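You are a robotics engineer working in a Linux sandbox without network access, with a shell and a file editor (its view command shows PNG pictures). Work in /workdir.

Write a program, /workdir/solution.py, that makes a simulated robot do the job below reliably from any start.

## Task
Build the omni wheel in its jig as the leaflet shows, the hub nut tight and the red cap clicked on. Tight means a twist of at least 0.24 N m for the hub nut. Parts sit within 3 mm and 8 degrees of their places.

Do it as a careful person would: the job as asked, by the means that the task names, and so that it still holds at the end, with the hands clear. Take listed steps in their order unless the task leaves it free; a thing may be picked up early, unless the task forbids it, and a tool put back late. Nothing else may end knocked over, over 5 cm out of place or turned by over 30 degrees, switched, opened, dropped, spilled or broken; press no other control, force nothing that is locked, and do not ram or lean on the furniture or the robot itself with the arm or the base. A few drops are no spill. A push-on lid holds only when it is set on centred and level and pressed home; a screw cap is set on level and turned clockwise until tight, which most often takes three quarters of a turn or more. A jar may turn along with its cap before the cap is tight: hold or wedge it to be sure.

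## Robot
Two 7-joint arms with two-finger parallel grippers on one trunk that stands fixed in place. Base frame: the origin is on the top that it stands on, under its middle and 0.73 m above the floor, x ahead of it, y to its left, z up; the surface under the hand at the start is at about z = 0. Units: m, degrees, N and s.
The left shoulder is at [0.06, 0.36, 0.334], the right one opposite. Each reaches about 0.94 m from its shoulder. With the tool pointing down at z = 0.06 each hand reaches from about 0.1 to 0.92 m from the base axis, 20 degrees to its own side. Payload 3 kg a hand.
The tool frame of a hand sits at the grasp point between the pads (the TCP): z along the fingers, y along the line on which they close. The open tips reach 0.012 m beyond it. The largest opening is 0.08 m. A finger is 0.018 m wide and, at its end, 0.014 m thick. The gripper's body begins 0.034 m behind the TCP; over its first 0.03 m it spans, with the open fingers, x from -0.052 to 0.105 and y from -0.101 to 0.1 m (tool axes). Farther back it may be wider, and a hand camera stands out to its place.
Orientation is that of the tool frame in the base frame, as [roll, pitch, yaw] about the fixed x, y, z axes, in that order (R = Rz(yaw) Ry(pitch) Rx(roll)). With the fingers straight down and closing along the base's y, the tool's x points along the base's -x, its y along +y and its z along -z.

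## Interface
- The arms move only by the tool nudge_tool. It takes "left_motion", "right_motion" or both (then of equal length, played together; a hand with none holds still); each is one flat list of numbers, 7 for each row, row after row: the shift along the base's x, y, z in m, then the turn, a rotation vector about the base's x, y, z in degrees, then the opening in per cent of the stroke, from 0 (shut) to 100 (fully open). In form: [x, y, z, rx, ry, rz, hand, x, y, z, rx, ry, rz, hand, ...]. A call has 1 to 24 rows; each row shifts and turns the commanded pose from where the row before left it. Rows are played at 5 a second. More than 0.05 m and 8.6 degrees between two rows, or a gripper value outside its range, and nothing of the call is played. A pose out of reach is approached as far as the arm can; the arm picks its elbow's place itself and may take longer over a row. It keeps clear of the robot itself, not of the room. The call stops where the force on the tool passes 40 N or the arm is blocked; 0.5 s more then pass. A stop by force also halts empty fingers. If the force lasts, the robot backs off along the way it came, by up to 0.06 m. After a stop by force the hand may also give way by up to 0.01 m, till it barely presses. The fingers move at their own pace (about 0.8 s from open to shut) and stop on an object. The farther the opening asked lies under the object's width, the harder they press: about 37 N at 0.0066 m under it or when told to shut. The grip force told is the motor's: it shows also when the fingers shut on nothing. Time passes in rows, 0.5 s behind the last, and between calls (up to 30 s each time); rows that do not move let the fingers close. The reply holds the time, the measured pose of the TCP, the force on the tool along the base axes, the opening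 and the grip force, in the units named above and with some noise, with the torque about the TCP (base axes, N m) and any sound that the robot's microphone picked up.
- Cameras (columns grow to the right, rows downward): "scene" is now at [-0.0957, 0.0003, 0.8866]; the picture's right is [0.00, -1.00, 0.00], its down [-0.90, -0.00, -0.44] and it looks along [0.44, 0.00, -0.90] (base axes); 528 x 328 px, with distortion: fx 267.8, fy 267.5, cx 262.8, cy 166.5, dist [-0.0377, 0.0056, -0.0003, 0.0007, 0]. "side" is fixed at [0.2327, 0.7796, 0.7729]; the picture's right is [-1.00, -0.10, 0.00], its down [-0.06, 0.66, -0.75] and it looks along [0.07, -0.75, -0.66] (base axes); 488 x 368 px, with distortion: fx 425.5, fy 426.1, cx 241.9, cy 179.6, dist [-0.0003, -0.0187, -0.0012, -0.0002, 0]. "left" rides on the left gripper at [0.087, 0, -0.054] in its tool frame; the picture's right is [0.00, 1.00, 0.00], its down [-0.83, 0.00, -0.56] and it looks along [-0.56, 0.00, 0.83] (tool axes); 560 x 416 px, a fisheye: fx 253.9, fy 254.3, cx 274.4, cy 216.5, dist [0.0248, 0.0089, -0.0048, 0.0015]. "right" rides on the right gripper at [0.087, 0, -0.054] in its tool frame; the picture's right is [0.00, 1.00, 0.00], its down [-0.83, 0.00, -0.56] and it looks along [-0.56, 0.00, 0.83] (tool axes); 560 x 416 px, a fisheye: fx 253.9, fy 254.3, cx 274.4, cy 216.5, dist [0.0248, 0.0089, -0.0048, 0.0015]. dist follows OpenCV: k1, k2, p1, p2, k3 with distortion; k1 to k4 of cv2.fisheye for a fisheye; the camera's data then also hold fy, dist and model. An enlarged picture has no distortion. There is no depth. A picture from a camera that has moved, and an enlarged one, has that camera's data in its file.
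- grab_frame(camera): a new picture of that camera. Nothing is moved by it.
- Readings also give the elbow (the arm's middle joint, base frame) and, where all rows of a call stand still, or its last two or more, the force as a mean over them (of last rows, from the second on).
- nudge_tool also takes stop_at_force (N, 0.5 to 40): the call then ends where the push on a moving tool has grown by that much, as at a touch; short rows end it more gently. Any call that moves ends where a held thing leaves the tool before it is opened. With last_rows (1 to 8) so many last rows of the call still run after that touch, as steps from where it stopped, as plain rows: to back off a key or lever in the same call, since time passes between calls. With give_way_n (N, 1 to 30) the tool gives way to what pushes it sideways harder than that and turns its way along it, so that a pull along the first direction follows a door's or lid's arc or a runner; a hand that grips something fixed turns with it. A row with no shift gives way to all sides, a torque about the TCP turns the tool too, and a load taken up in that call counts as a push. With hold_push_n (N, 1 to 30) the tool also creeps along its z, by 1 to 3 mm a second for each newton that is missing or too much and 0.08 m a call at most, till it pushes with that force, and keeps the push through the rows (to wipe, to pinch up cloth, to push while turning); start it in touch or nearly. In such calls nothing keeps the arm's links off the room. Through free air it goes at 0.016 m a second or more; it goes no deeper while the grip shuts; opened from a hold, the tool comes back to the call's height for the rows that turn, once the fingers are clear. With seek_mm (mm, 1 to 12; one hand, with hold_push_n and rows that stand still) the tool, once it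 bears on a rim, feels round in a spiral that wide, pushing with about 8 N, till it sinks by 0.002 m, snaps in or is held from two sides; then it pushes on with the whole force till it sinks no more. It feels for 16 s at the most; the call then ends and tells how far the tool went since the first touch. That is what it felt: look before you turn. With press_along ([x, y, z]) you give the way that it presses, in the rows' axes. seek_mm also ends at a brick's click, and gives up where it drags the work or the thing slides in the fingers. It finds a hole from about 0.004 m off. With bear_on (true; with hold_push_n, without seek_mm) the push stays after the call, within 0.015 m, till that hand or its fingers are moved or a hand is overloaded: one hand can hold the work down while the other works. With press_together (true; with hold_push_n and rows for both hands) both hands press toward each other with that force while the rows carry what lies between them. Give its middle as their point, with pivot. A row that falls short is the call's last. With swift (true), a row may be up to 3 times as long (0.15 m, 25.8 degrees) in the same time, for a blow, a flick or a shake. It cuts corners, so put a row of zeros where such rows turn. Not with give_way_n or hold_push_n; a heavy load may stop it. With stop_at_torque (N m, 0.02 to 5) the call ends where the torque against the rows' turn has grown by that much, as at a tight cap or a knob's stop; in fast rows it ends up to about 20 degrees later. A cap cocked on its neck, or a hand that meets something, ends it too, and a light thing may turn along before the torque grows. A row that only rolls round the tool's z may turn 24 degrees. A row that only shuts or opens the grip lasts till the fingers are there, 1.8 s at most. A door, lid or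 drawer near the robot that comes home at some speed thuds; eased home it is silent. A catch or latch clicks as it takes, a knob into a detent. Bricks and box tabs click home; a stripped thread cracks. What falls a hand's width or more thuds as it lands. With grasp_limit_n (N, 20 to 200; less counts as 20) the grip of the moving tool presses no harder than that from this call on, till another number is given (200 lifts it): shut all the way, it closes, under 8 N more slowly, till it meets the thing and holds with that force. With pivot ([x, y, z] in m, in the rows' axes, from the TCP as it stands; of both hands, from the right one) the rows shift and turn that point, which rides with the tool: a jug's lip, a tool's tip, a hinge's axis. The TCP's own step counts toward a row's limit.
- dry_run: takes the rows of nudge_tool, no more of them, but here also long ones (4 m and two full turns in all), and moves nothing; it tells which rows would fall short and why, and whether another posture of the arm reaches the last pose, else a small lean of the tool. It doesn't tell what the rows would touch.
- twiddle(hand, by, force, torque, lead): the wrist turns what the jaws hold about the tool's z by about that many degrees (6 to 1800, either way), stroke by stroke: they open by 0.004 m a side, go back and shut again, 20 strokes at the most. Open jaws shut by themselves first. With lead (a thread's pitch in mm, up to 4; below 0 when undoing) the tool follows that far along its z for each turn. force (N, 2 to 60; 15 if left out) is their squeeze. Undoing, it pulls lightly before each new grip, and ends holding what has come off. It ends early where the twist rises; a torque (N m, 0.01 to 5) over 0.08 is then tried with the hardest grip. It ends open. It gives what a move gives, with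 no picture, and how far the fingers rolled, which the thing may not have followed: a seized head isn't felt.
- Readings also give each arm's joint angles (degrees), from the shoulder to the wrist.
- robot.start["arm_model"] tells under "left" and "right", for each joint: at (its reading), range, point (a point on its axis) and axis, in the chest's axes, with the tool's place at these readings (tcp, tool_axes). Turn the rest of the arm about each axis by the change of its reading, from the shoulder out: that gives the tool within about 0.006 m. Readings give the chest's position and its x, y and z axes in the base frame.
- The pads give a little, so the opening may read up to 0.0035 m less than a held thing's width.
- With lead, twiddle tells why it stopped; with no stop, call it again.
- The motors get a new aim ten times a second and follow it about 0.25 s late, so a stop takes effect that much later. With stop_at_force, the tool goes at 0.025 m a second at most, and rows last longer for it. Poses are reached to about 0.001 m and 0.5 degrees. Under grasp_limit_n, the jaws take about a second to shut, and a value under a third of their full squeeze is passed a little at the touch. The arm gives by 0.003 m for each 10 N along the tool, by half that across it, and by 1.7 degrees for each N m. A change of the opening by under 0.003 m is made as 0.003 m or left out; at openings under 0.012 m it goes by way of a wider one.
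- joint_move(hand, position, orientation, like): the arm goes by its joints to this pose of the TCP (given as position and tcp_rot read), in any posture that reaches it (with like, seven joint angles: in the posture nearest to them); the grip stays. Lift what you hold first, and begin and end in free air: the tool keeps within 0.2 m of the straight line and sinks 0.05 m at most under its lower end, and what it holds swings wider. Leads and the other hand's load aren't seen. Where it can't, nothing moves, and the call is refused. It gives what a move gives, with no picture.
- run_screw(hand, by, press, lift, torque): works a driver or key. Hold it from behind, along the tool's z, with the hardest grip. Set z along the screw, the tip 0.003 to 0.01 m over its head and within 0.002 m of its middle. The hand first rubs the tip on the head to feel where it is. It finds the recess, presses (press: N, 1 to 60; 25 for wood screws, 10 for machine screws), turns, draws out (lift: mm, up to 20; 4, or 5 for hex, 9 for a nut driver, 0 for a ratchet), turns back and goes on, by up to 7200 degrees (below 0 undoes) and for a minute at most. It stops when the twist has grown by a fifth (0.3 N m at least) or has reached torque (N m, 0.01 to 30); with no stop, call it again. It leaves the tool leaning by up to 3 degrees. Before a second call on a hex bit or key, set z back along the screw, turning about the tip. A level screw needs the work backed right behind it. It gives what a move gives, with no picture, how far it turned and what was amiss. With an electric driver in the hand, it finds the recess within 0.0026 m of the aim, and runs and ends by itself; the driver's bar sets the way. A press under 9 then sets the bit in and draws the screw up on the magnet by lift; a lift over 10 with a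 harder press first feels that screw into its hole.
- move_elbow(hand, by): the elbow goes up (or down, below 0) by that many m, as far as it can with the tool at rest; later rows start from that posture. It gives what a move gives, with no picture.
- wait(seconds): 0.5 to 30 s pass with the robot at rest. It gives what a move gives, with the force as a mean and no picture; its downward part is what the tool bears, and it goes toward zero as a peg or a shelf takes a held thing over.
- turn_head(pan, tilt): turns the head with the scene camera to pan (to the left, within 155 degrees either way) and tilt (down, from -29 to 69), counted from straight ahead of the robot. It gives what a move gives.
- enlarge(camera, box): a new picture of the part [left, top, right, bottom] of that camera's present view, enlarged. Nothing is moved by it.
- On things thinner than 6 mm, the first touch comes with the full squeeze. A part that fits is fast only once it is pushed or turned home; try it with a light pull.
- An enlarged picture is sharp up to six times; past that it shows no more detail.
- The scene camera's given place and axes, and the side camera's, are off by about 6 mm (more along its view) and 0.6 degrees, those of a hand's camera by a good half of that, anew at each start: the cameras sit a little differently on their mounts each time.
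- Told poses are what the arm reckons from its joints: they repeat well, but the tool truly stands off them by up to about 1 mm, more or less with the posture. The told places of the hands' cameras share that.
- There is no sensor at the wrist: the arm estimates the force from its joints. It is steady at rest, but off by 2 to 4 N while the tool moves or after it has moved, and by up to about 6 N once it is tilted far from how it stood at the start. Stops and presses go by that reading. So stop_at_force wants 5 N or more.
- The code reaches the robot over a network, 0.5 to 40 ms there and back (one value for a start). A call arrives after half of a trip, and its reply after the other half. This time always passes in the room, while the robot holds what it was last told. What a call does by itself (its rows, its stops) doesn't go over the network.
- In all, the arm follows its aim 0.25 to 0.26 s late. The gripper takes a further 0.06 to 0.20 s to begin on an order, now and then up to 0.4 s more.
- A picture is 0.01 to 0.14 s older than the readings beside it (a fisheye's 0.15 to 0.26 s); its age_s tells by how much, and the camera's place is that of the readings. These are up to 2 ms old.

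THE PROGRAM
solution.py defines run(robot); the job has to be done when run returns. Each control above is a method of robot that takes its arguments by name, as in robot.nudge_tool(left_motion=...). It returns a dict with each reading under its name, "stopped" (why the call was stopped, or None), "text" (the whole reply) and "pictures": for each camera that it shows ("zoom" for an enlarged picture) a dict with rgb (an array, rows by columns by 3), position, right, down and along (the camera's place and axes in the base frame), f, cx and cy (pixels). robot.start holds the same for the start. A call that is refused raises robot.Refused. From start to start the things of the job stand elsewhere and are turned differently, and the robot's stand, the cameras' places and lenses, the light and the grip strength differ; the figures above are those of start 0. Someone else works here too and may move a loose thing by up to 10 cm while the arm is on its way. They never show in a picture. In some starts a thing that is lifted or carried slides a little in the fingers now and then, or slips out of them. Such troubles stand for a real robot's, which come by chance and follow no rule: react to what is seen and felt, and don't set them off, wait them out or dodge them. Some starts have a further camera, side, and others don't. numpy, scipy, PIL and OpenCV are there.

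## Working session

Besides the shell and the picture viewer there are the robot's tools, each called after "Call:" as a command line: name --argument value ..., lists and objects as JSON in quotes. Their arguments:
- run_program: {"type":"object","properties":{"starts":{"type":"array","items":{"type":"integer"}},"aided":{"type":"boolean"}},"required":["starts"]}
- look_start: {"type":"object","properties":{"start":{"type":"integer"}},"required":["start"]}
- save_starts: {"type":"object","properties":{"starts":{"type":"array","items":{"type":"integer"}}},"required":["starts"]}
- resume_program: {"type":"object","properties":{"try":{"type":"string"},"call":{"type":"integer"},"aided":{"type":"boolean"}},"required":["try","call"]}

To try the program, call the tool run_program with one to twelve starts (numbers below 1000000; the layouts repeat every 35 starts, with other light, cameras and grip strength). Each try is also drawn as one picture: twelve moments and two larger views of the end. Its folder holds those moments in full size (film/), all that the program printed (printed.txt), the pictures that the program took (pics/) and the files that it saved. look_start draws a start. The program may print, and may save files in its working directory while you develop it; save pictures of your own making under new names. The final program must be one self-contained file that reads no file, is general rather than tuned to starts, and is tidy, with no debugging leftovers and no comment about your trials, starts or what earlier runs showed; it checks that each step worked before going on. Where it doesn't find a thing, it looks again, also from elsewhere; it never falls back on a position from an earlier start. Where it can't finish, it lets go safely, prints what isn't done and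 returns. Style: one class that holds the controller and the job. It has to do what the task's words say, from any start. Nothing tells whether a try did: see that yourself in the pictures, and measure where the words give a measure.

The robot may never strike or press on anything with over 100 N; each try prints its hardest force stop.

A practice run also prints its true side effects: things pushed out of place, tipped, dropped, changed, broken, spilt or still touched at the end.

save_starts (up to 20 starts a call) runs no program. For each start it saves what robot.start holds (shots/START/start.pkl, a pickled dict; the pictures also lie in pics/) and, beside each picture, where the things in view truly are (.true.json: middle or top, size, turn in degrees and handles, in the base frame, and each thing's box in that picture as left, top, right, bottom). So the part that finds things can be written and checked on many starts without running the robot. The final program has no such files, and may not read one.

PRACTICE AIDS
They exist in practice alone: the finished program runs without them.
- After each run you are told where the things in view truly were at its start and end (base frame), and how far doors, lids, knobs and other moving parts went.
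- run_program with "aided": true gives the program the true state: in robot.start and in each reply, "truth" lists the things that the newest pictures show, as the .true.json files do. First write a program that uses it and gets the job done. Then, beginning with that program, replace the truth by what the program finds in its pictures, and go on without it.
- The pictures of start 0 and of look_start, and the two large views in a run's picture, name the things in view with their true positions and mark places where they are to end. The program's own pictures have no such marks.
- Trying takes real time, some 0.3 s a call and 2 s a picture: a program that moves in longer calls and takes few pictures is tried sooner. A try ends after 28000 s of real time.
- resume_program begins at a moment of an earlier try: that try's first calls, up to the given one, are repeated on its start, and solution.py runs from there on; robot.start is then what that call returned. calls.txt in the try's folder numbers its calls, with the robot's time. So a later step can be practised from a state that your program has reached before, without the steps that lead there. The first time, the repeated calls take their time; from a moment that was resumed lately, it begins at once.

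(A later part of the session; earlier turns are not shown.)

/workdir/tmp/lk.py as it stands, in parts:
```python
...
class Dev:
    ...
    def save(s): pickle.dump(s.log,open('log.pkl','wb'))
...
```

Call:
run_program --starts '[444,445,446,447,448,449,450,451,452,453,454,461]'

```text
start 444: the program ran to its end; ended at 814 s after 567 calls; force stops 0; side effects: none; picture: runs/049_start444/film.png
truly, at the start (base frame, m): wheel hub middle [0.442, -0.132, 0.046], turned -2.0 degrees; roller carrier middle [0.159, 0.067, 0.008], turned 83.0 degrees; wheel roller middle [0.184, -0.189, 0.02], turned -80.0 degrees; wheel roller middle [0.193, -0.24, 0.02], turned -80.0 degrees; wheel roller middle [0.202, -0.291, 0.02], turned -80.0 degrees; wheel roller middle [0.21, -0.342, 0.02], turned -80.0 degrees; carrier cover middle [0.389, 0.169, 0.01], turned 128.0 degrees; roller carrier middle [0.147, 0.228, 0.008], turned -167.0 degrees; wheel roller middle [0.259, -0.176, 0.02], turned -80.0 degrees; wheel roller middle [0.268, -0.227, 0.02], turned -80.0 degrees; wheel roller middle [0.276, -0.278, 0.02], turned -80.0 degrees; wheel roller middle [0.285, -0.329, 0.02], turned -80.0 degrees; carrier cover middle [0.442, 0.328, 0.01], turned 138.0 degrees; hub nut middle [0.166, -0.055, 0.011], turned 133.0 degrees; hub cap middle [0.274, -0.1, 0.007], turned -129.0 degrees; wheel leaflet middle [0.615, -0.099, 0.133], turned -82.0 degrees
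truly, at the end (base frame, m): wheel hub middle [0.33, 0.0, 0.054], turned -1.0 degrees; roller carrier middle [0.33, 0.0, 0.026], turned 89.0 degrees; wheel roller middle [0.288, 0.001, 0.031], turned -1.0 degrees; wheel roller middle [0.3, 0.03, 0.066], turned 134.0 degrees; wheel roller middle [0.3, -0.03, 0.066], turned -136.0 degrees; wheel roller middle [0.36, -0.031, 0.066], turned -46.0 degrees; carrier cover middle [0.33, 0.0, 0.044], turned 89.0 degrees; roller carrier middle [0.33, -0.001, 0.062], turned -136.0 degrees; wheel roller middle [0.371, -0.001, 0.031], turned -1.0 degrees; wheel roller middle [0.331, 0.042, 0.031], turned -91.0 degrees; wheel roller middle [0.329, -0.042, 0.031], turned -91.0 degrees; wheel roller middle [0.36, 0.029, 0.066], turned -136.0 degrees; carrier cover middle [0.33, -0.001, 0.08], turned 44.0 degrees; hub nut middle [0.33, 0.0, 0.1], turned 137.0 degrees; hub cap middle [0.33, 0.0, 0.11], turned -113.0 degrees
The wheel is built; the nut bore a twist of 0.47 N m.

start 445: the program ran to its end; ended at 818 s after 564 calls; force stops 0; side effects: none; picture: runs/049_start445/film.png
truly, at the start (base frame, m): wheel hub middle [0.068, -0.197, 0.046], turned -78.0 degrees; roller carrier middle [0.089, 0.151, 0.008], turned -10.0 degrees; wheel roller middle [0.249, -0.095, 0.02], turned -93.0 degrees; wheel roller middle [0.246, -0.146, 0.02], turned -93.0 degrees; wheel roller middle [0.244, -0.198, 0.02], turned -93.0 degrees; wheel roller middle [0.241, -0.25, 0.02], turned -93.0 degrees; carrier cover middle [0.325, 0.196, 0.01], turned 76.0 degrees; roller carrier middle [0.217, 0.348, 0.008], turned -18.0 degrees; wheel roller middle [0.325, -0.099, 0.02], turned -93.0 degrees; wheel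 roller middle [0.322, -0.151, 0.02], turned -93.0 degrees; wheel roller middle [0.319, -0.203, 0.02], turned -93.0 degrees; wheel roller middle [0.316, -0.255, 0.02], turned -93.0 degrees; carrier cover middle [0.378, 0.375, 0.01], turned -105.0 degrees; hub nut middle [0.41, 0.055, 0.011], turned 107.0 degrees; hub cap middle [0.251, -0.343, 0.007], turned -31.0 degrees; wheel leaflet middle [0.57, 0.023, 0.133], turned -88.0 degrees
truly, at the end (base frame, m): wheel hub middle [0.28, 0.05, 0.054], turned 179.0 degrees; roller carrier middle [0.28, 0.05, 0.026], turned -92.0 degrees; wheel roller middle [0.279, 0.009, 0.031], turned -92.0 degrees; wheel roller middle [0.309, 0.08, 0.066], turned -135.0 degrees; wheel roller middle [0.25, 0.08, 0.067], turned -45.0 degrees; wheel roller middle [0.309, 0.021, 0.066], turned -45.0 degrees; carrier cover middle [0.28, 0.05, 0.044], turned 88.0 degrees; roller carrier middle [0.28, 0.05, 0.062], turned 45.0 degrees; wheel roller middle [0.322, 0.049, 0.031], turned 178.0 degrees; wheel roller middle [0.281, 0.092, 0.031], turned -92.0 degrees; wheel roller middle [0.238, 0.052, 0.031], turned 178.0 degrees; wheel roller middle [0.25, 0.021, 0.066], turned -135.0 degrees; carrier cover middle [0.28, 0.05, 0.08], turned -135.0 degrees; hub nut middle [0.28, 0.05, 0.1], turned 101.0 degrees; hub cap middle [0.28, 0.05, 0.11], turned -1.0 degrees
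truly, parts that move: second right window handle turns from 0 (shut) to 90 (open) degrees: 0 at the start, 0 to 0 on the way, 0 at the end; second left window handle turns from 0 (shut) to 90 (open) degrees: 0 at the start, 0 to 0 on the way, 0 at the end
The wheel is built; the nut bore a twist of 0.49 N m.

start 446: the program ran to its end; ended at 739 s after 506 calls; force stops 0; side effects: none; picture: runs/049_start446/film.png
truly, at the start (base frame, m): wheel hub middle [0.575, -0.137, 0.046], turned -163.0 degrees; roller carrier middle [0.186, 0.053, 0.008], turned 83.0 degrees; wheel roller middle [0.174, -0.07, 0.02], turned -87.0 degrees; wheel roller middle [0.176, -0.121, 0.02], turned -87.0 degrees; wheel roller middle [0.179, -0.173, 0.02], turned -87.0 degrees; wheel roller middle [0.181, -0.225, 0.02], turned -87.0 degrees; carrier cover middle [0.406, 0.259, 0.01], turned -152.0 degrees; roller carrier middle [0.238, 0.256, 0.008], turned 142.0 degrees; wheel roller middle [0.25, -0.066, 0.02], turned -87.0 degrees; wheel roller middle [0.252, -0.118, 0.02], turned -87.0 degrees; wheel roller middle [0.255, -0.17, 0.02], turned -87.0 degrees; wheel roller middle [0.257, -0.222, 0.02], turned -87.0 degrees; carrier cover middle [0.339, 0.419, 0.01], turned -161.0 degrees; hub nut middle [0.313, -0.296, 0.011], turned 92.0 degrees; hub cap middle [0.41, -0.152, 0.007], turned -106.0 degrees; wheel leaflet middle [0.623, 0.161, 0.133], turned -83.0 degrees
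truly, at the end (base frame, m): wheel hub middle [0.33, 0.1, 0.054], turned -91.0 degrees; roller carrier middle [0.33, 0.1, 0.026], turned 90.0 degrees; wheel roller middle [0.331, 0.059, 0.031], turned -90.0 degrees; wheel roller middle [0.301, 0.07, 0.066], turned -135.0 degrees; wheel roller middle [0.359, 0.071, 0.066], turned -45.0 degrees; wheel roller middle [0.359, 0.131, 0.066], turned -135.0 degrees; carrier cover middle [0.33, 0.1, 0.044], turned -180.0 degrees; roller carrier middle [0.33, 0.1, 0.062], turned 135.0 degrees; wheel roller middle [0.371, 0.101, 0.031], turned -179.0 degrees; wheel roller middle [0.33, 0.142, 0.031], turned -90.0 degrees; wheel roller middle [0.288, 0.1, 0.031], turned -180.0 degrees; wheel roller middle [0.3, 0.13, 0.066], turned -45.0 degrees; carrier cover middle [0.33, 0.1, 0.08], turned -45.0 degrees; hub nut middle [0.33, 0.1, 0.1], turned 96.0 degrees; hub cap middle [0.33, 0.1, 0.11], turned -91.0 degrees
The wheel is built; the nut bore a twist of 0.52 N m.

start 447: the program ran to its end; ended at 772 s after 527 calls; force stops 0; side effects: none; picture: runs/049_start447/film.png
truly, at the start (base frame, m): wheel hub middle [0.137, -0.084, 0.046], turned -153.0 degrees; roller carrier middle [0.245, 0.064, 0.008], turned 7.0 degrees; wheel roller middle [0.333, -0.288, 0.02], turned -104.0 degrees; wheel roller middle [0.321, -0.339, 0.02], turned -104.0 degrees; wheel roller middle [0.308, -0.389, 0.02], turned -104.0 degrees; wheel roller middle [0.296, -0.44, 0.02], turned -104.0 degrees; carrier cover middle [0.391, 0.074, 0.01], turned -66.0 degrees; roller carrier middle [0.251, 0.293, 0.008], turned -25.0 degrees; wheel roller middle [0.407, -0.307, 0.02], turned -104.0 degrees; wheel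 roller middle [0.395, -0.357, 0.02], turned -104.0 degrees; wheel roller middle [0.382, -0.408, 0.02], turned -104.0 degrees; wheel roller middle [0.37, -0.458, 0.02], turned -104.0 degrees; carrier cover middle [0.489, 0.29, 0.01], turned 129.0 degrees; hub nut middle [0.474, -0.17, 0.011], turned -91.0 degrees; hub cap middle [0.496, -0.43, 0.007], turned -86.0 degrees; wheel leaflet middle [0.645, -0.109, 0.133], turned -89.0 degrees
truly, at the end (base frame, m): wheel hub middle [0.33, -0.1, 0.054], turned -91.0 degrees; roller carrier middle [0.33, -0.1, 0.026], turned 1.0 degrees; wheel roller middle [0.289, -0.101, 0.031], turned -179.0 degrees; wheel roller middle [0.372, -0.099, 0.031], turned 1.0 degrees; wheel roller middle [0.301, -0.13, 0.066], turned -135.0 degrees; wheel roller middle [0.36, -0.129, 0.066], turned 135.0 degrees; carrier cover middle [0.33, -0.1, 0.044], turned -89.0 degrees; roller carrier middle [0.33, -0.1, 0.062], turned -45.0 degrees; wheel roller middle [0.332, -0.142, 0.031], turned -89.0 degrees; wheel roller middle [0.329, -0.059, 0.031], turned -89.0 degrees; wheel roller middle [0.301, -0.07, 0.066], turned -46.0 degrees; wheel roller middle [0.36, -0.07, 0.066], turned 45.0 degrees; carrier cover middle [0.33, -0.1, 0.08], turned 135.0 degrees; hub nut middle [0.33, -0.1, 0.1], turned -100.0 degrees; hub cap middle [0.33, -0.1, 0.11], turned -30.0 degrees
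The wheel is built; the nut bore a twist of 0.53 N m.

start 448: the program ran to its end; ended at 774 s after 546 calls; force stops 0; side effects: none; picture: runs/049_start448/film.png
truly, at the start (base frame, m): wheel hub middle [0.449, -0.204, 0.046], turned 25.0 degrees; roller carrier middle [0.135, 0.125, 0.008], turned -99.0 degrees; wheel roller middle [0.205, -0.104, 0.02], turned -63.0 degrees; wheel roller middle [0.229, -0.151, 0.02], turned -63.0 degrees; wheel roller middle [0.252, -0.197, 0.02], turned -63.0 degrees; wheel roller middle [0.275, -0.244, 0.02], turned -63.0 degrees; carrier cover middle [0.307, 0.285, 0.01], turned -55.0 degrees; roller carrier middle [0.195, 0.441, 0.008], turned 87.0 degrees; wheel roller middle [0.273, -0.07, 0.02], turned -63.0 degrees; wheel roller middle [0.297, -0.117, 0.02], turned -63.0 degrees; wheel roller middle [0.32, -0.163, 0.02], turned -63.0 degrees; wheel roller middle [0.343, -0.21, 0.02], turned -63.0 degrees; carrier cover middle [0.445, 0.425, 0.01], turned 2.0 degrees; hub nut middle [0.181, 0.026, 0.011], turned -89.0 degrees; hub cap middle [0.23, 0.023, 0.007], turned -93.0 degrees; wheel leaflet middle [0.582, 0.089, 0.133], turned -83.0 degrees
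truly, at the end (base frame, m): wheel hub middle [0.33, 0.1, 0.054], turned 89.0 degrees; roller carrier middle [0.33, 0.1, 0.026], turned -91.0 degrees; wheel roller middle [0.372, 0.099, 0.031], turned -1.0 degrees; wheel roller middle [0.301, 0.13, 0.066], turned -46.0 degrees; wheel roller middle [0.301, 0.071, 0.066], turned 44.0 degrees; wheel roller middle [0.359, 0.07, 0.066], turned -46.0 degrees; carrier cover middle [0.33, 0.1, 0.044], turned -91.0 degrees; roller carrier middle [0.33, 0.1, 0.062], turned -46.0 degrees; wheel roller middle [0.33, 0.142, 0.031], turned -90.0 degrees; wheel roller middle [0.288, 0.101, 0.031], turned -1.0 degrees; wheel roller middle [0.329, 0.058, 0.031], turned -91.0 degrees; wheel roller middle [0.36, 0.129, 0.066], turned 44.0 degrees; carrier cover middle [0.33, 0.1, 0.08], turned -46.0 degrees; hub nut middle [0.33, 0.1, 0.1], turned -81.0 degrees; hub cap middle [0.33, 0.1, 0.11], turned -78.0 degrees
truly, parts that move: second right window handle turns from 0 (shut) to 90 (open) degrees: 0 at the start, 0 to 0 on the way, 0 at the end
The wheel is built; the nut bore a twist of 0.50 N m.

start 449: the program ran to its end; ended at 866 s after 608 calls; force stops 0; side effects: none; picture: runs/049_start449/film.png
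truly, at the start (base frame, m): wheel hub middle [0.413, -0.03, 0.046], turned 168.0 degrees; roller carrier middle [0.165, 0.097, 0.008], turned -61.0 degrees; wheel roller middle [0.263, -0.187, 0.02], turned -96.0 degrees; wheel roller middle [0.257, -0.238, 0.02], turned -96.0 degrees; wheel roller middle [0.251, -0.29, 0.02], turned -96.0 degrees; wheel roller middle [0.246, -0.342, 0.02], turned -96.0 degrees; carrier cover middle [0.364, 0.192, 0.01], turned -75.0 degrees; roller carrier middle [0.219, 0.373, 0.008], turned 51.0 degrees; wheel roller middle [0.338, -0.195, 0.02], turned -96.0 degrees; wheel roller middle [0.333, -0.247, 0.02], turned -96.0 degrees; wheel roller middle [0.327, -0.298, 0.02], turned -96.0 degrees; wheel roller middle [0.321, -0.35, 0.02], turned -96.0 degrees; carrier cover middle [0.377, 0.348, 0.01], turned 175.0 degrees; hub nut middle [0.184, -0.105, 0.011], turned 19.0 degrees; hub cap middle [0.291, -0.122, 0.007], turned 149.0 degrees; wheel leaflet middle [0.567, 0.036, 0.133], turned -94.0 degrees
truly, at the end (base frame, m): wheel hub middle [0.28, 0.0, 0.054], turned 179.0 degrees; roller carrier middle [0.28, 0.0, 0.026], turned -91.0 degrees; wheel roller middle [0.238, 0.0, 0.031], turned 179.0 degrees; wheel roller middle [0.322, 0.0, 0.031], turned 0.0 degrees; wheel roller middle [0.251, -0.029, 0.066], turned -135.0 degrees; wheel roller middle [0.31, -0.03, 0.066], turned -45.0 degrees; carrier cover middle [0.28, 0.0, 0.044], turned -91.0 degrees; roller carrier middle [0.28, 0.0, 0.062], turned 45.0 degrees; wheel roller middle [0.281, 0.042, 0.031], turned -91.0 degrees; wheel roller middle [0.28, -0.041, 0.031], turned -91.0 degrees; wheel roller middle [0.31, 0.029, 0.066], turned -135.0 degrees; wheel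 roller middle [0.251, 0.03, 0.066], turned -45.0 degrees; carrier cover middle [0.28, 0.0, 0.08], turned 135.0 degrees; hub nut middle [0.28, 0.0, 0.1], turned 11.0 degrees; hub cap middle [0.28, 0.0, 0.11], turned 149.0 degrees
truly, parts that move: second right window handle turns from 0 (shut) to 90 (open) degrees: 0 at the start, 0 to 0 on the way, 0 at the end
The wheel is built; the nut bore a twist of 0.49 N m.

start 450: the program ran to its end; ended at 770 s after 524 calls; force stops 0; side effects: none; picture: runs/049_start450/film.png
truly, at the start (base frame, m): wheel hub middle [0.363, -0.063, 0.046], turned 94.0 degrees; roller carrier middle [0.059, 0.14, 0.008], turned 143.0 degrees; wheel roller middle [0.197, -0.115, 0.02], turned -83.0 degrees; wheel roller middle [0.203, -0.167, 0.02], turned -83.0 degrees; wheel roller middle [0.209, -0.218, 0.02], turned -83.0 degrees; wheel roller middle [0.215, -0.27, 0.02], turned -83.0 degrees; carrier cover middle [0.296, 0.242, 0.01], turned 115.0 degrees; roller carrier middle [0.282, 0.474, 0.008], turned 130.0 degrees; wheel roller middle [0.272, -0.106, 0.02], turned -83.0 degrees; wheel roller middle [0.278, -0.158, 0.02], turned -83.0 degrees; wheel roller middle [0.284, -0.209, 0.02], turned -83.0 degrees; wheel roller middle [0.29, -0.261, 0.02], turned -83.0 degrees; carrier cover middle [0.467, 0.378, 0.01], turned 123.0 degrees; hub nut middle [0.174, 0.133, 0.011], turned 96.0 degrees; hub cap middle [0.322, -0.35, 0.007], turned -117.0 degrees; wheel leaflet middle [0.567, -0.014, 0.133], turned -98.0 degrees
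truly, at the end (base frame, m): wheel hub middle [0.28, 0.05, 0.054], turned 90.0 degrees; roller carrier middle [0.28, 0.05, 0.026], turned 89.0 degrees; wheel roller middle [0.323, 0.049, 0.031], turned -1.0 degrees; wheel roller middle [0.281, 0.092, 0.031], turned -91.0 degrees; wheel roller middle [0.31, 0.079, 0.066], turned -135.0 degrees; wheel roller middle [0.25, 0.021, 0.066], turned 45.0 degrees; carrier cover middle [0.28, 0.05, 0.044], turned 90.0 degrees; roller carrier middle [0.28, 0.05, 0.062], turned -135.0 degrees; wheel roller middle [0.238, 0.051, 0.031], turned -1.0 degrees; wheel roller middle [0.28, 0.008, 0.031], turned -91.0 degrees; wheel roller middle [0.309, 0.02, 0.066], turned -45.0 degrees; wheel roller middle [0.25, 0.08, 0.066], turned -45.0 degrees; carrier cover middle [0.28, 0.05, 0.08], turned 45.0 degrees; hub nut middle [0.28, 0.05, 0.1], turned 53.0 degrees; hub cap middle [0.28, 0.05, 0.11], turned -101.0 degrees
truly, parts that move: second left window handle turns from 0 (shut) to 90 (open) degrees: 0 at the start, 0 to 0 on the way, 0 at the end
The wheel is built; the nut bore a twist of 0.49 N m.

start 451: the program ran to its end; ended at 738 s after 506 calls; force stops 0; side effects: none; picture: runs/049_start451/film.png
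truly, at the start (base frame, m): wheel hub middle [0.466, 0.114, 0.046], turned -100.0 degrees; roller carrier middle [0.259, -0.237, 0.008], turned 68.0 degrees; wheel roller middle [0.583, -0.09, 0.02], turned -9.0 degrees; wheel roller middle [0.635, -0.098, 0.02], turned -9.0 degrees; wheel roller middle [0.686, -0.106, 0.02], turned -9.0 degrees; wheel roller middle [0.738, -0.114, 0.02], turned -9.0 degrees; carrier cover middle [0.469, -0.197, 0.01], turned -12.0 degrees; roller carrier middle [0.105, -0.187, 0.008], turned 90.0 degrees; wheel roller middle [0.595, -0.015, 0.02], turned -9.0 degrees; wheel roller middle [0.646, -0.023, 0.02], turned -9.0 degrees; wheel roller middle [0.698, -0.031, 0.02], turned -9.0 degrees; wheel roller middle [0.749, -0.039, 0.02], turned -9.0 degrees; carrier cover middle [0.128, -0.017, 0.01], turned 10.0 degrees; hub nut middle [0.703, 0.103, 0.011], turned 74.0 degrees; hub cap middle [0.531, 0.099, 0.007], turned -68.0 degrees; wheel leaflet middle [0.445, 0.268, 0.133], turned -4.0 degrees
truly, at the end (base frame, m): wheel hub middle [0.45, -0.02, 0.054], turned -90.0 degrees; roller carrier middle [0.45, -0.021, 0.026], turned 91.0 degrees; wheel roller middle [0.493, -0.02, 0.031], turned 1.0 degrees; wheel roller middle [0.45, 0.021, 0.031], turned 90.0 degrees; wheel roller middle [0.408, -0.021, 0.031], turned -179.0 degrees; wheel roller middle [0.421, -0.05, 0.066], turned 45.0 degrees; carrier cover middle [0.45, -0.02, 0.044], turned 0.0 degrees; roller carrier middle [0.45, -0.02, 0.062], turned 135.0 degrees; wheel roller middle [0.451, -0.062, 0.031], turned -89.0 degrees; wheel roller middle [0.48, -0.05, 0.066], turned -45.0 degrees; wheel roller middle [0.479, 0.009, 0.066], turned 45.0 degrees;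 wheel roller middle [0.42, 0.01, 0.066], turned -45.0 degrees; carrier cover middle [0.45, -0.02, 0.08], turned -45.0 degrees; hub nut middle [0.45, -0.02, 0.1], turned 53.0 degrees; hub cap middle [0.45, -0.02, 0.11], turned -66.0 degrees; second left window handle middle [0.141, 0.579, 0.447], turned to 0.0 degrees (shut 0.0, open 90.0)
truly, parts that move: second left window handle turns from 0 (shut) to 90 (open) degrees: 0 at the start, 0 to 0 on the way, 0 at the end
The wheel is built; the nut bore a twist of 0.45 N m.

start 452: the program ran to its end; ended at 812 s after 565 calls; force stops 0; side effects: none; picture: runs/049_start452/film.png
truly, at the start (base frame, m): wheel hub middle [0.104, -0.207, 0.046], turned -134.0 degrees; roller carrier middle [0.287, 0.366, 0.008], turned 14.0 degrees; wheel roller middle [0.269, 0.017, 0.02], turned -100.0 degrees; wheel roller middle [0.26, -0.034, 0.02], turned -100.0 degrees; wheel roller middle [0.25, -0.085, 0.02], turned -100.0 degrees; wheel roller middle [0.241, -0.137, 0.02], turned -100.0 degrees; carrier cover middle [0.103, 0.131, 0.01], turned -45.0 degrees; roller carrier middle [0.274, 0.516, 0.008], turned 168.0 degrees; wheel roller middle [0.344, 0.003, 0.02], turned -100.0 degrees; wheel roller middle [0.334, -0.048, 0.02], turned -100.0 degrees; wheel roller middle [0.325, -0.099, 0.02], turned -100.0 degrees; wheel roller middle [0.315, -0.15, 0.02], turned -100.0 degrees; carrier cover middle [0.43, 0.43, 0.01], turned -70.0 degrees; hub nut middle [0.119, -0.049, 0.011], turned 170.0 degrees; hub cap middle [0.307, -0.216, 0.007], turned -77.0 degrees; wheel leaflet middle [0.552, 0.045, 0.133], turned -101.0 degrees
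truly, at the end (base frame, m): wheel hub middle [0.28, 0.15, 0.054], turned 180.0 degrees; roller carrier middle [0.28, 0.15, 0.026], turned 0.0 degrees; wheel roller middle [0.238, 0.15, 0.031], turned 0.0 degrees; wheel roller middle [0.322, 0.15, 0.031], turned 0.0 degrees; wheel roller middle [0.25, 0.179, 0.066], turned -45.0 degrees; wheel roller middle [0.31, 0.12, 0.066], turned -45.0 degrees; carrier cover middle [0.28, 0.149, 0.044], turned -90.0 degrees; roller carrier middle [0.28, 0.15, 0.062], turned 135.0 degrees; wheel roller middle [0.28, 0.191, 0.031], turned -90.0 degrees; wheel roller middle [0.281, 0.108, 0.031], turned -90.0 degrees; wheel roller middle [0.309, 0.18, 0.066], turned -135.0 degrees; wheel roller middle [0.25, 0.12, 0.066], turned -135.0 degrees; carrier cover middle [0.28, 0.15, 0.08], turned -45.0 degrees; hub nut middle [0.28, 0.15, 0.1], turned 131.0 degrees; hub cap middle [0.28, 0.15, 0.11], turned 104.0 degrees
The wheel is built; the nut bore a twist of 0.47 N m.

start 453: the program ran to its end; ended at 737 s after 511 calls; force stops 0; side effects: none; picture: runs/049_start453/film.png
truly, at the start (base frame, m): wheel hub middle [0.532, -0.242, 0.046], turned 95.0 degrees; roller carrier middle [0.121, 0.01, 0.008], turned -180.0 degrees; wheel roller middle [0.227, -0.096, 0.02], turned -109.0 degrees; wheel roller middle [0.21, -0.145, 0.02], turned -109.0 degrees; wheel roller middle [0.193, -0.194, 0.02], turned -109.0 degrees; wheel roller middle [0.176, -0.243, 0.02], turned -109.0 degrees; carrier cover middle [0.375, 0.18, 0.01], turned -90.0 degrees; roller carrier middle [0.221, 0.305, 0.008], turned 38.0 degrees; wheel roller middle [0.299, -0.121, 0.02], turned -109.0 degrees; wheel roller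 middle [0.282, -0.17, 0.02], turned -109.0 degrees; wheel roller middle [0.265, -0.219, 0.02], turned -109.0 degrees; wheel roller middle [0.248, -0.268, 0.02], turned -109.0 degrees; carrier cover middle [0.433, 0.356, 0.01], turned 72.0 degrees; hub nut middle [0.427, 0.084, 0.011], turned -177.0 degrees; hub cap middle [0.411, -0.122, 0.007], turned 16.0 degrees; wheel leaflet middle [0.575, 0.04, 0.133], turned -92.0 degrees
truly, at the end (base frame, m): wheel hub middle [0.33, 0.0, 0.054], turned 90.0 degrees; roller carrier middle [0.33, 0.0, 0.026], turned 178.0 degrees; wheel roller middle [0.372, -0.001, 0.031], turned -2.0 degrees; wheel roller middle [0.331, 0.043, 0.031], turned -92.0 degrees; wheel roller middle [0.3, 0.03, 0.066], turned -46.0 degrees; wheel roller middle [0.359, -0.03, 0.066], turned 134.0 degrees; carrier cover middle [0.33, 0.0, 0.044], turned -91.0 degrees; roller carrier middle [0.33, 0.0, 0.062], turned -46.0 degrees; wheel roller middle [0.288, 0.002, 0.031], turned -2.0 degrees; wheel roller middle [0.329, -0.041, 0.031], turned -92.0 degrees; wheel roller middle [0.36, 0.029, 0.066], turned -136.0 degrees; wheel roller middle [0.299, -0.03, 0.066], turned -136.0 degrees; carrier cover middle [0.33, 0.0, 0.08], turned 44.0 degrees; hub nut middle [0.33, 0.0, 0.1], turned 139.0 degrees; hub cap middle [0.33, 0.0, 0.11], turned 17.0 degrees
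The wheel is built; the nut bore a twist of 0.46 N m.

start 454: the program ran to its end; ended at 807 s after 555 calls; force stops 0; side effects: none; picture: runs/049_start454/film.png
truly, at the start (base frame, m): wheel hub middle [0.45, 0.069, 0.046], turned 96.0 degrees; roller carrier middle [0.118, 0.143, 0.008], turned 94.0 degrees; wheel roller middle [0.211, -0.13, 0.02], turned -113.0 degrees; wheel roller middle [0.191, -0.178, 0.02], turned -113.0 degrees; wheel roller middle [0.17, -0.226, 0.02], turned -113.0 degrees; wheel roller middle [0.15, -0.274, 0.02], turned -113.0 degrees; carrier cover middle [0.402, 0.225, 0.01], turned -88.0 degrees; roller carrier middle [0.245, 0.354, 0.008], turned 124.0 degrees; wheel roller middle [0.281, -0.16, 0.02], turned -113.0 degrees; wheel roller middle [0.261, -0.208, 0.02], turned -113.0 degrees; wheel roller middle [0.24, -0.256, 0.02], turned -113.0 degrees; wheel roller middle [0.22, -0.304, 0.02], turned -113.0 degrees; carrier cover middle [0.413, 0.379, 0.01], turned -28.0 degrees; hub nut middle [0.209, 0.106, 0.011], turned 8.0 degrees; hub cap middle [0.357, -0.315, 0.007], turned 83.0 degrees; wheel leaflet middle [0.606, -0.04, 0.133], turned -91.0 degrees
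truly, at the end (base frame, m): wheel hub middle [0.33, 0.0, 0.054], turned 89.0 degrees; roller carrier middle [0.33, 0.0, 0.026], turned 89.0 degrees; wheel roller middle [0.331, 0.042, 0.031], turned -92.0 degrees; wheel roller middle [0.329, -0.042, 0.031], turned -91.0 degrees; wheel roller middle [0.301, -0.03, 0.066], turned -136.0 degrees; wheel roller middle [0.36, 0.029, 0.066], turned -135.0 degrees; carrier cover middle [0.33, 0.0, 0.044], turned -90.0 degrees; roller carrier middle [0.33, 0.0, 0.062], turned 44.0 degrees; wheel roller middle [0.372, -0.001, 0.031], turned -1.0 degrees; wheel roller middle [0.288, 0.0, 0.031], turned 179.0 degrees; wheel roller middle [0.301, 0.03, 0.066], turned -46.0 degrees; wheel roller middle [0.359, -0.031, 0.066], turned 134.0 degrees; carrier cover middle [0.33, 0.0, 0.08], turned -46.0 degrees; hub nut middle [0.33, 0.0, 0.1], turned -34.0 degrees; hub cap middle [0.33, 0.0, 0.11], turned 97.0 degrees
The wheel is built; the nut bore a twist of 0.63 N m.

start 461: the program ran to its end; ended at 799 s after 532 calls; force stops 0; side effects: none; picture: runs/049_start461/film.png
truly, at the start (base frame, m): wheel hub middle [0.112, -0.231, 0.046], turned -14.0 degrees; roller carrier middle [0.233, 0.09, 0.008], turned 83.0 degrees; wheel roller middle [0.297, -0.215, 0.02], turned -91.0 degrees; wheel roller middle [0.296, -0.267, 0.02], turned -91.0 degrees; wheel roller middle [0.295, -0.319, 0.02], turned -91.0 degrees; wheel roller middle [0.293, -0.371, 0.02], turned -91.0 degrees; carrier cover middle [0.387, 0.03, 0.01], turned -89.0 degrees; roller carrier middle [0.259, 0.241, 0.008], turned 87.0 degrees; wheel roller middle [0.373, -0.217, 0.02], turned -91.0 degrees; wheel roller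 middle [0.372, -0.269, 0.02], turned -91.0 degrees; wheel roller middle [0.371, -0.321, 0.02], turned -91.0 degrees; wheel roller middle [0.369, -0.373, 0.02], turned -91.0 degrees; carrier cover middle [0.457, 0.3, 0.01], turned 12.0 degrees; hub nut middle [0.186, -0.349, 0.011], turned -88.0 degrees; hub cap middle [0.438, -0.412, 0.007], turned -4.0 degrees; wheel leaflet middle [0.578, -0.111, 0.133], turned -90.0 degrees
truly, at the end (base frame, m): wheel hub middle [0.33, -0.1, 0.054], turned -1.0 degrees; roller carrier middle [0.33, -0.1, 0.026], turned 90.0 degrees; wheel roller middle [0.372, -0.1, 0.031], turned 0.0 degrees; wheel roller middle [0.331, -0.141, 0.031], turned -90.0 degrees; wheel roller middle [0.301, -0.07, 0.066], turned -45.0 degrees; wheel roller middle [0.301, -0.129, 0.066], turned -136.0 degrees; carrier cover middle [0.33, -0.1, 0.044], turned -90.0 degrees; roller carrier middle [0.33, -0.1, 0.062], turned 45.0 degrees; wheel roller middle [0.331, -0.058, 0.031], turned -90.0 degrees; wheel roller middle [0.289, -0.1, 0.031], turned -180.0 degrees; wheel roller middle [0.36, -0.071, 0.066], turned -135.0 degrees; wheel roller middle [0.36, -0.13, 0.066], turned -46.0 degrees; carrier cover middle [0.33, -0.1, 0.08], turned -45.0 degrees; hub nut middle [0.33, -0.1, 0.1], turned -6.0 degrees; hub cap middle [0.33, -0.1, 0.11], turned 58.0 degrees
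Setback: the nut slipped out of the left hand.
The wheel is built; the nut bore a twist of 0.47 N m.
```

```bash
cd /workdir && cmp solution.py old/final_048.py && echo same && wc -l solution.py && ls runs | tail -5 && ls runs/049 && ls runs/049/* | head -40
```

```text
same
1747 solution.py
049_start451
049_start452
049_start453
049_start454
049_start461ls: cannot access 'runs/049': No such file or directory
```

```bash
cd /workdir && ls runs | grep -E '^04[89]' && ls runs/049_start461 && ls runs/049_start461/pics | tail -8 && tail -30 runs/049_start461/printed.txt
```

```text
048_start432
048_start433
048_start434
048_start435
048_start436
048_start437
048_start438
048_start439
048_start440
048_start441
048_start442
048_start443
049_start444
049_start445
049_start446
049_start447
049_start448
049_start449
049_start450
049_start451
049_start452
049_start453
049_start454
049_start461
calls.txt
film
film.png
pics
printed.txt
solution.py
563_zoom.json
563_zoom.png
570_zoom.json
570_zoom.png
571_zoom.json
571_zoom.png
580_zoom.json
580_zoom.png
Setback: the nut slipped out of the left hand.
The wheel is built; the nut bore a twist of 0.47 N m.
```

```bash
cd /workdir && python3 - <<'E'
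import glob, os
from PIL import Image, ImageDraw
ds = sorted(glob.glob('runs/048_*')+glob.glob('runs/049_*'))
ds = [d for d in ds if os.path.isdir(d)]
ims=[]
for d in ds:
    z = sorted(glob.glob(d+'/pics/*zoom*.png'))
    if not z:
        print('no zoom', d); continue
    im = Image.open(z[-1]).convert('RGB')
    im.thumbnail((330,250))
    ImageDraw.Draw(im).text((3,3), d.split('start')[-1], fill=(255,255,0))
    ims.append(im)
W,H=330,250
M=Image.new('RGB',(6*W,4*H))
for i,im in enumerate(ims):
    M.paste(im,((i%6)*W,(i//6)*H))
M.save('/tmp/end_048_049.png'); print(len(ims))
E
```

```text
24
```

View /tmp/end_048_049.png

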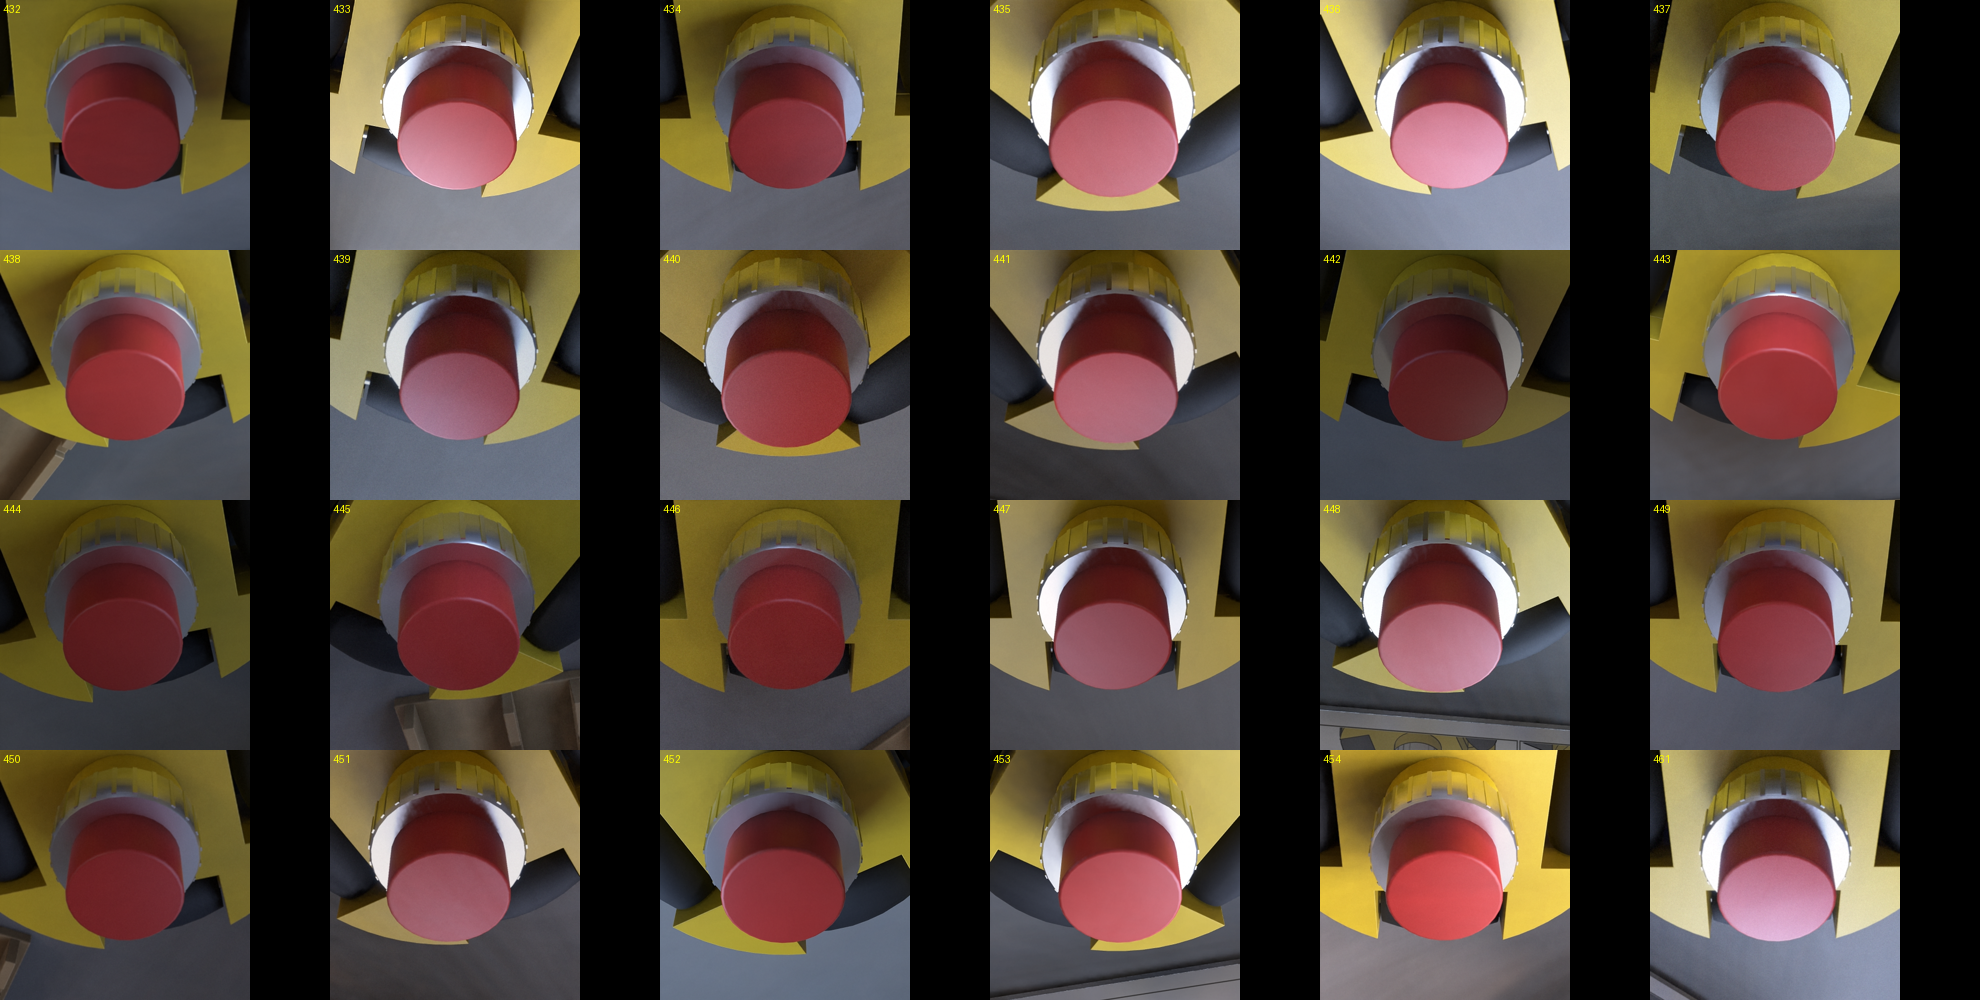

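```bash
cd /workdir && for d in runs/048_* runs/049_*; do cmp -s $d/solution.py solution.py && s=same || s=DIFF; echo "$d $s: $(tr '\n' '|' < $d/printed.txt)"; done
```

```text
runs/048_start432 same: The wheel is built; the nut bore a twist of 0.60 N m.|
runs/048_start433 same: Setback: the hub slipped out of the right hand.|Setback: the yellow carrier slipped out of the right hand.|The wheel is built; the nut bore a twist of 0.62 N m.|
runs/048_start434 same: The wheel is built; the nut bore a twist of 0.46 N m.|
runs/048_start435 same: The wheel is built; the nut bore a twist of 0.53 N m.|
runs/048_start436 same: Setback: the yellow cover slipped out of the left hand.|The wheel is built; the nut bore a twist of 0.41 N m.|
runs/048_start437 same: The wheel is built; the nut bore a twist of 0.46 N m.|
runs/048_start438 same: The wheel is built; the nut bore a twist of 0.37 N m.|
runs/048_start439 same: The wheel is built; the nut bore a twist of 0.46 N m.|
runs/048_start440 same: The wheel is built; the nut bore a twist of 0.51 N m.|
runs/048_start441 same: The wheel is built; the nut bore a twist of 0.46 N m.|
runs/048_start442 same: Setback: the cap slipped out of the left hand.|The wheel is built; the nut bore a twist of 0.50 N m.|
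runs/048_start443 same: The wheel is built; the nut bore a twist of 0.54 N m.|
runs/049_start444 same: The wheel is built; the nut bore a twist of 0.47 N m.|
runs/049_start445 same: The wheel is built; the nut bore a twist of 0.49 N m.|
runs/049_start446 same: The wheel is built; the nut bore a twist of 0.52 N m.|
runs/049_start447 same: The wheel is built; the nut bore a twist of 0.53 N m.|
runs/049_start448 same: The wheel is built; the nut bore a twist of 0.50 N m.|
runs/049_start449 same: The wheel is built; the nut bore a twist of 0.49 N m.|
runs/049_start450 same: The wheel is built; the nut bore a twist of 0.49 N m.|
runs/049_start451 same: The wheel is built; the nut bore a twist of 0.45 N m.|
runs/049_start452 same: The wheel is built; the nut bore a twist of 0.47 N m.|
runs/049_start453 same: The wheel is built; the nut bore a twist of 0.46 N m.|
runs/049_start454 same: The wheel is built; the nut bore a twist of 0.63 N m.|
runs/049_start461 same: Setback: the nut slipped out of the left hand.|The wheel is built; the nut bore a twist of 0.47 N m.|
```

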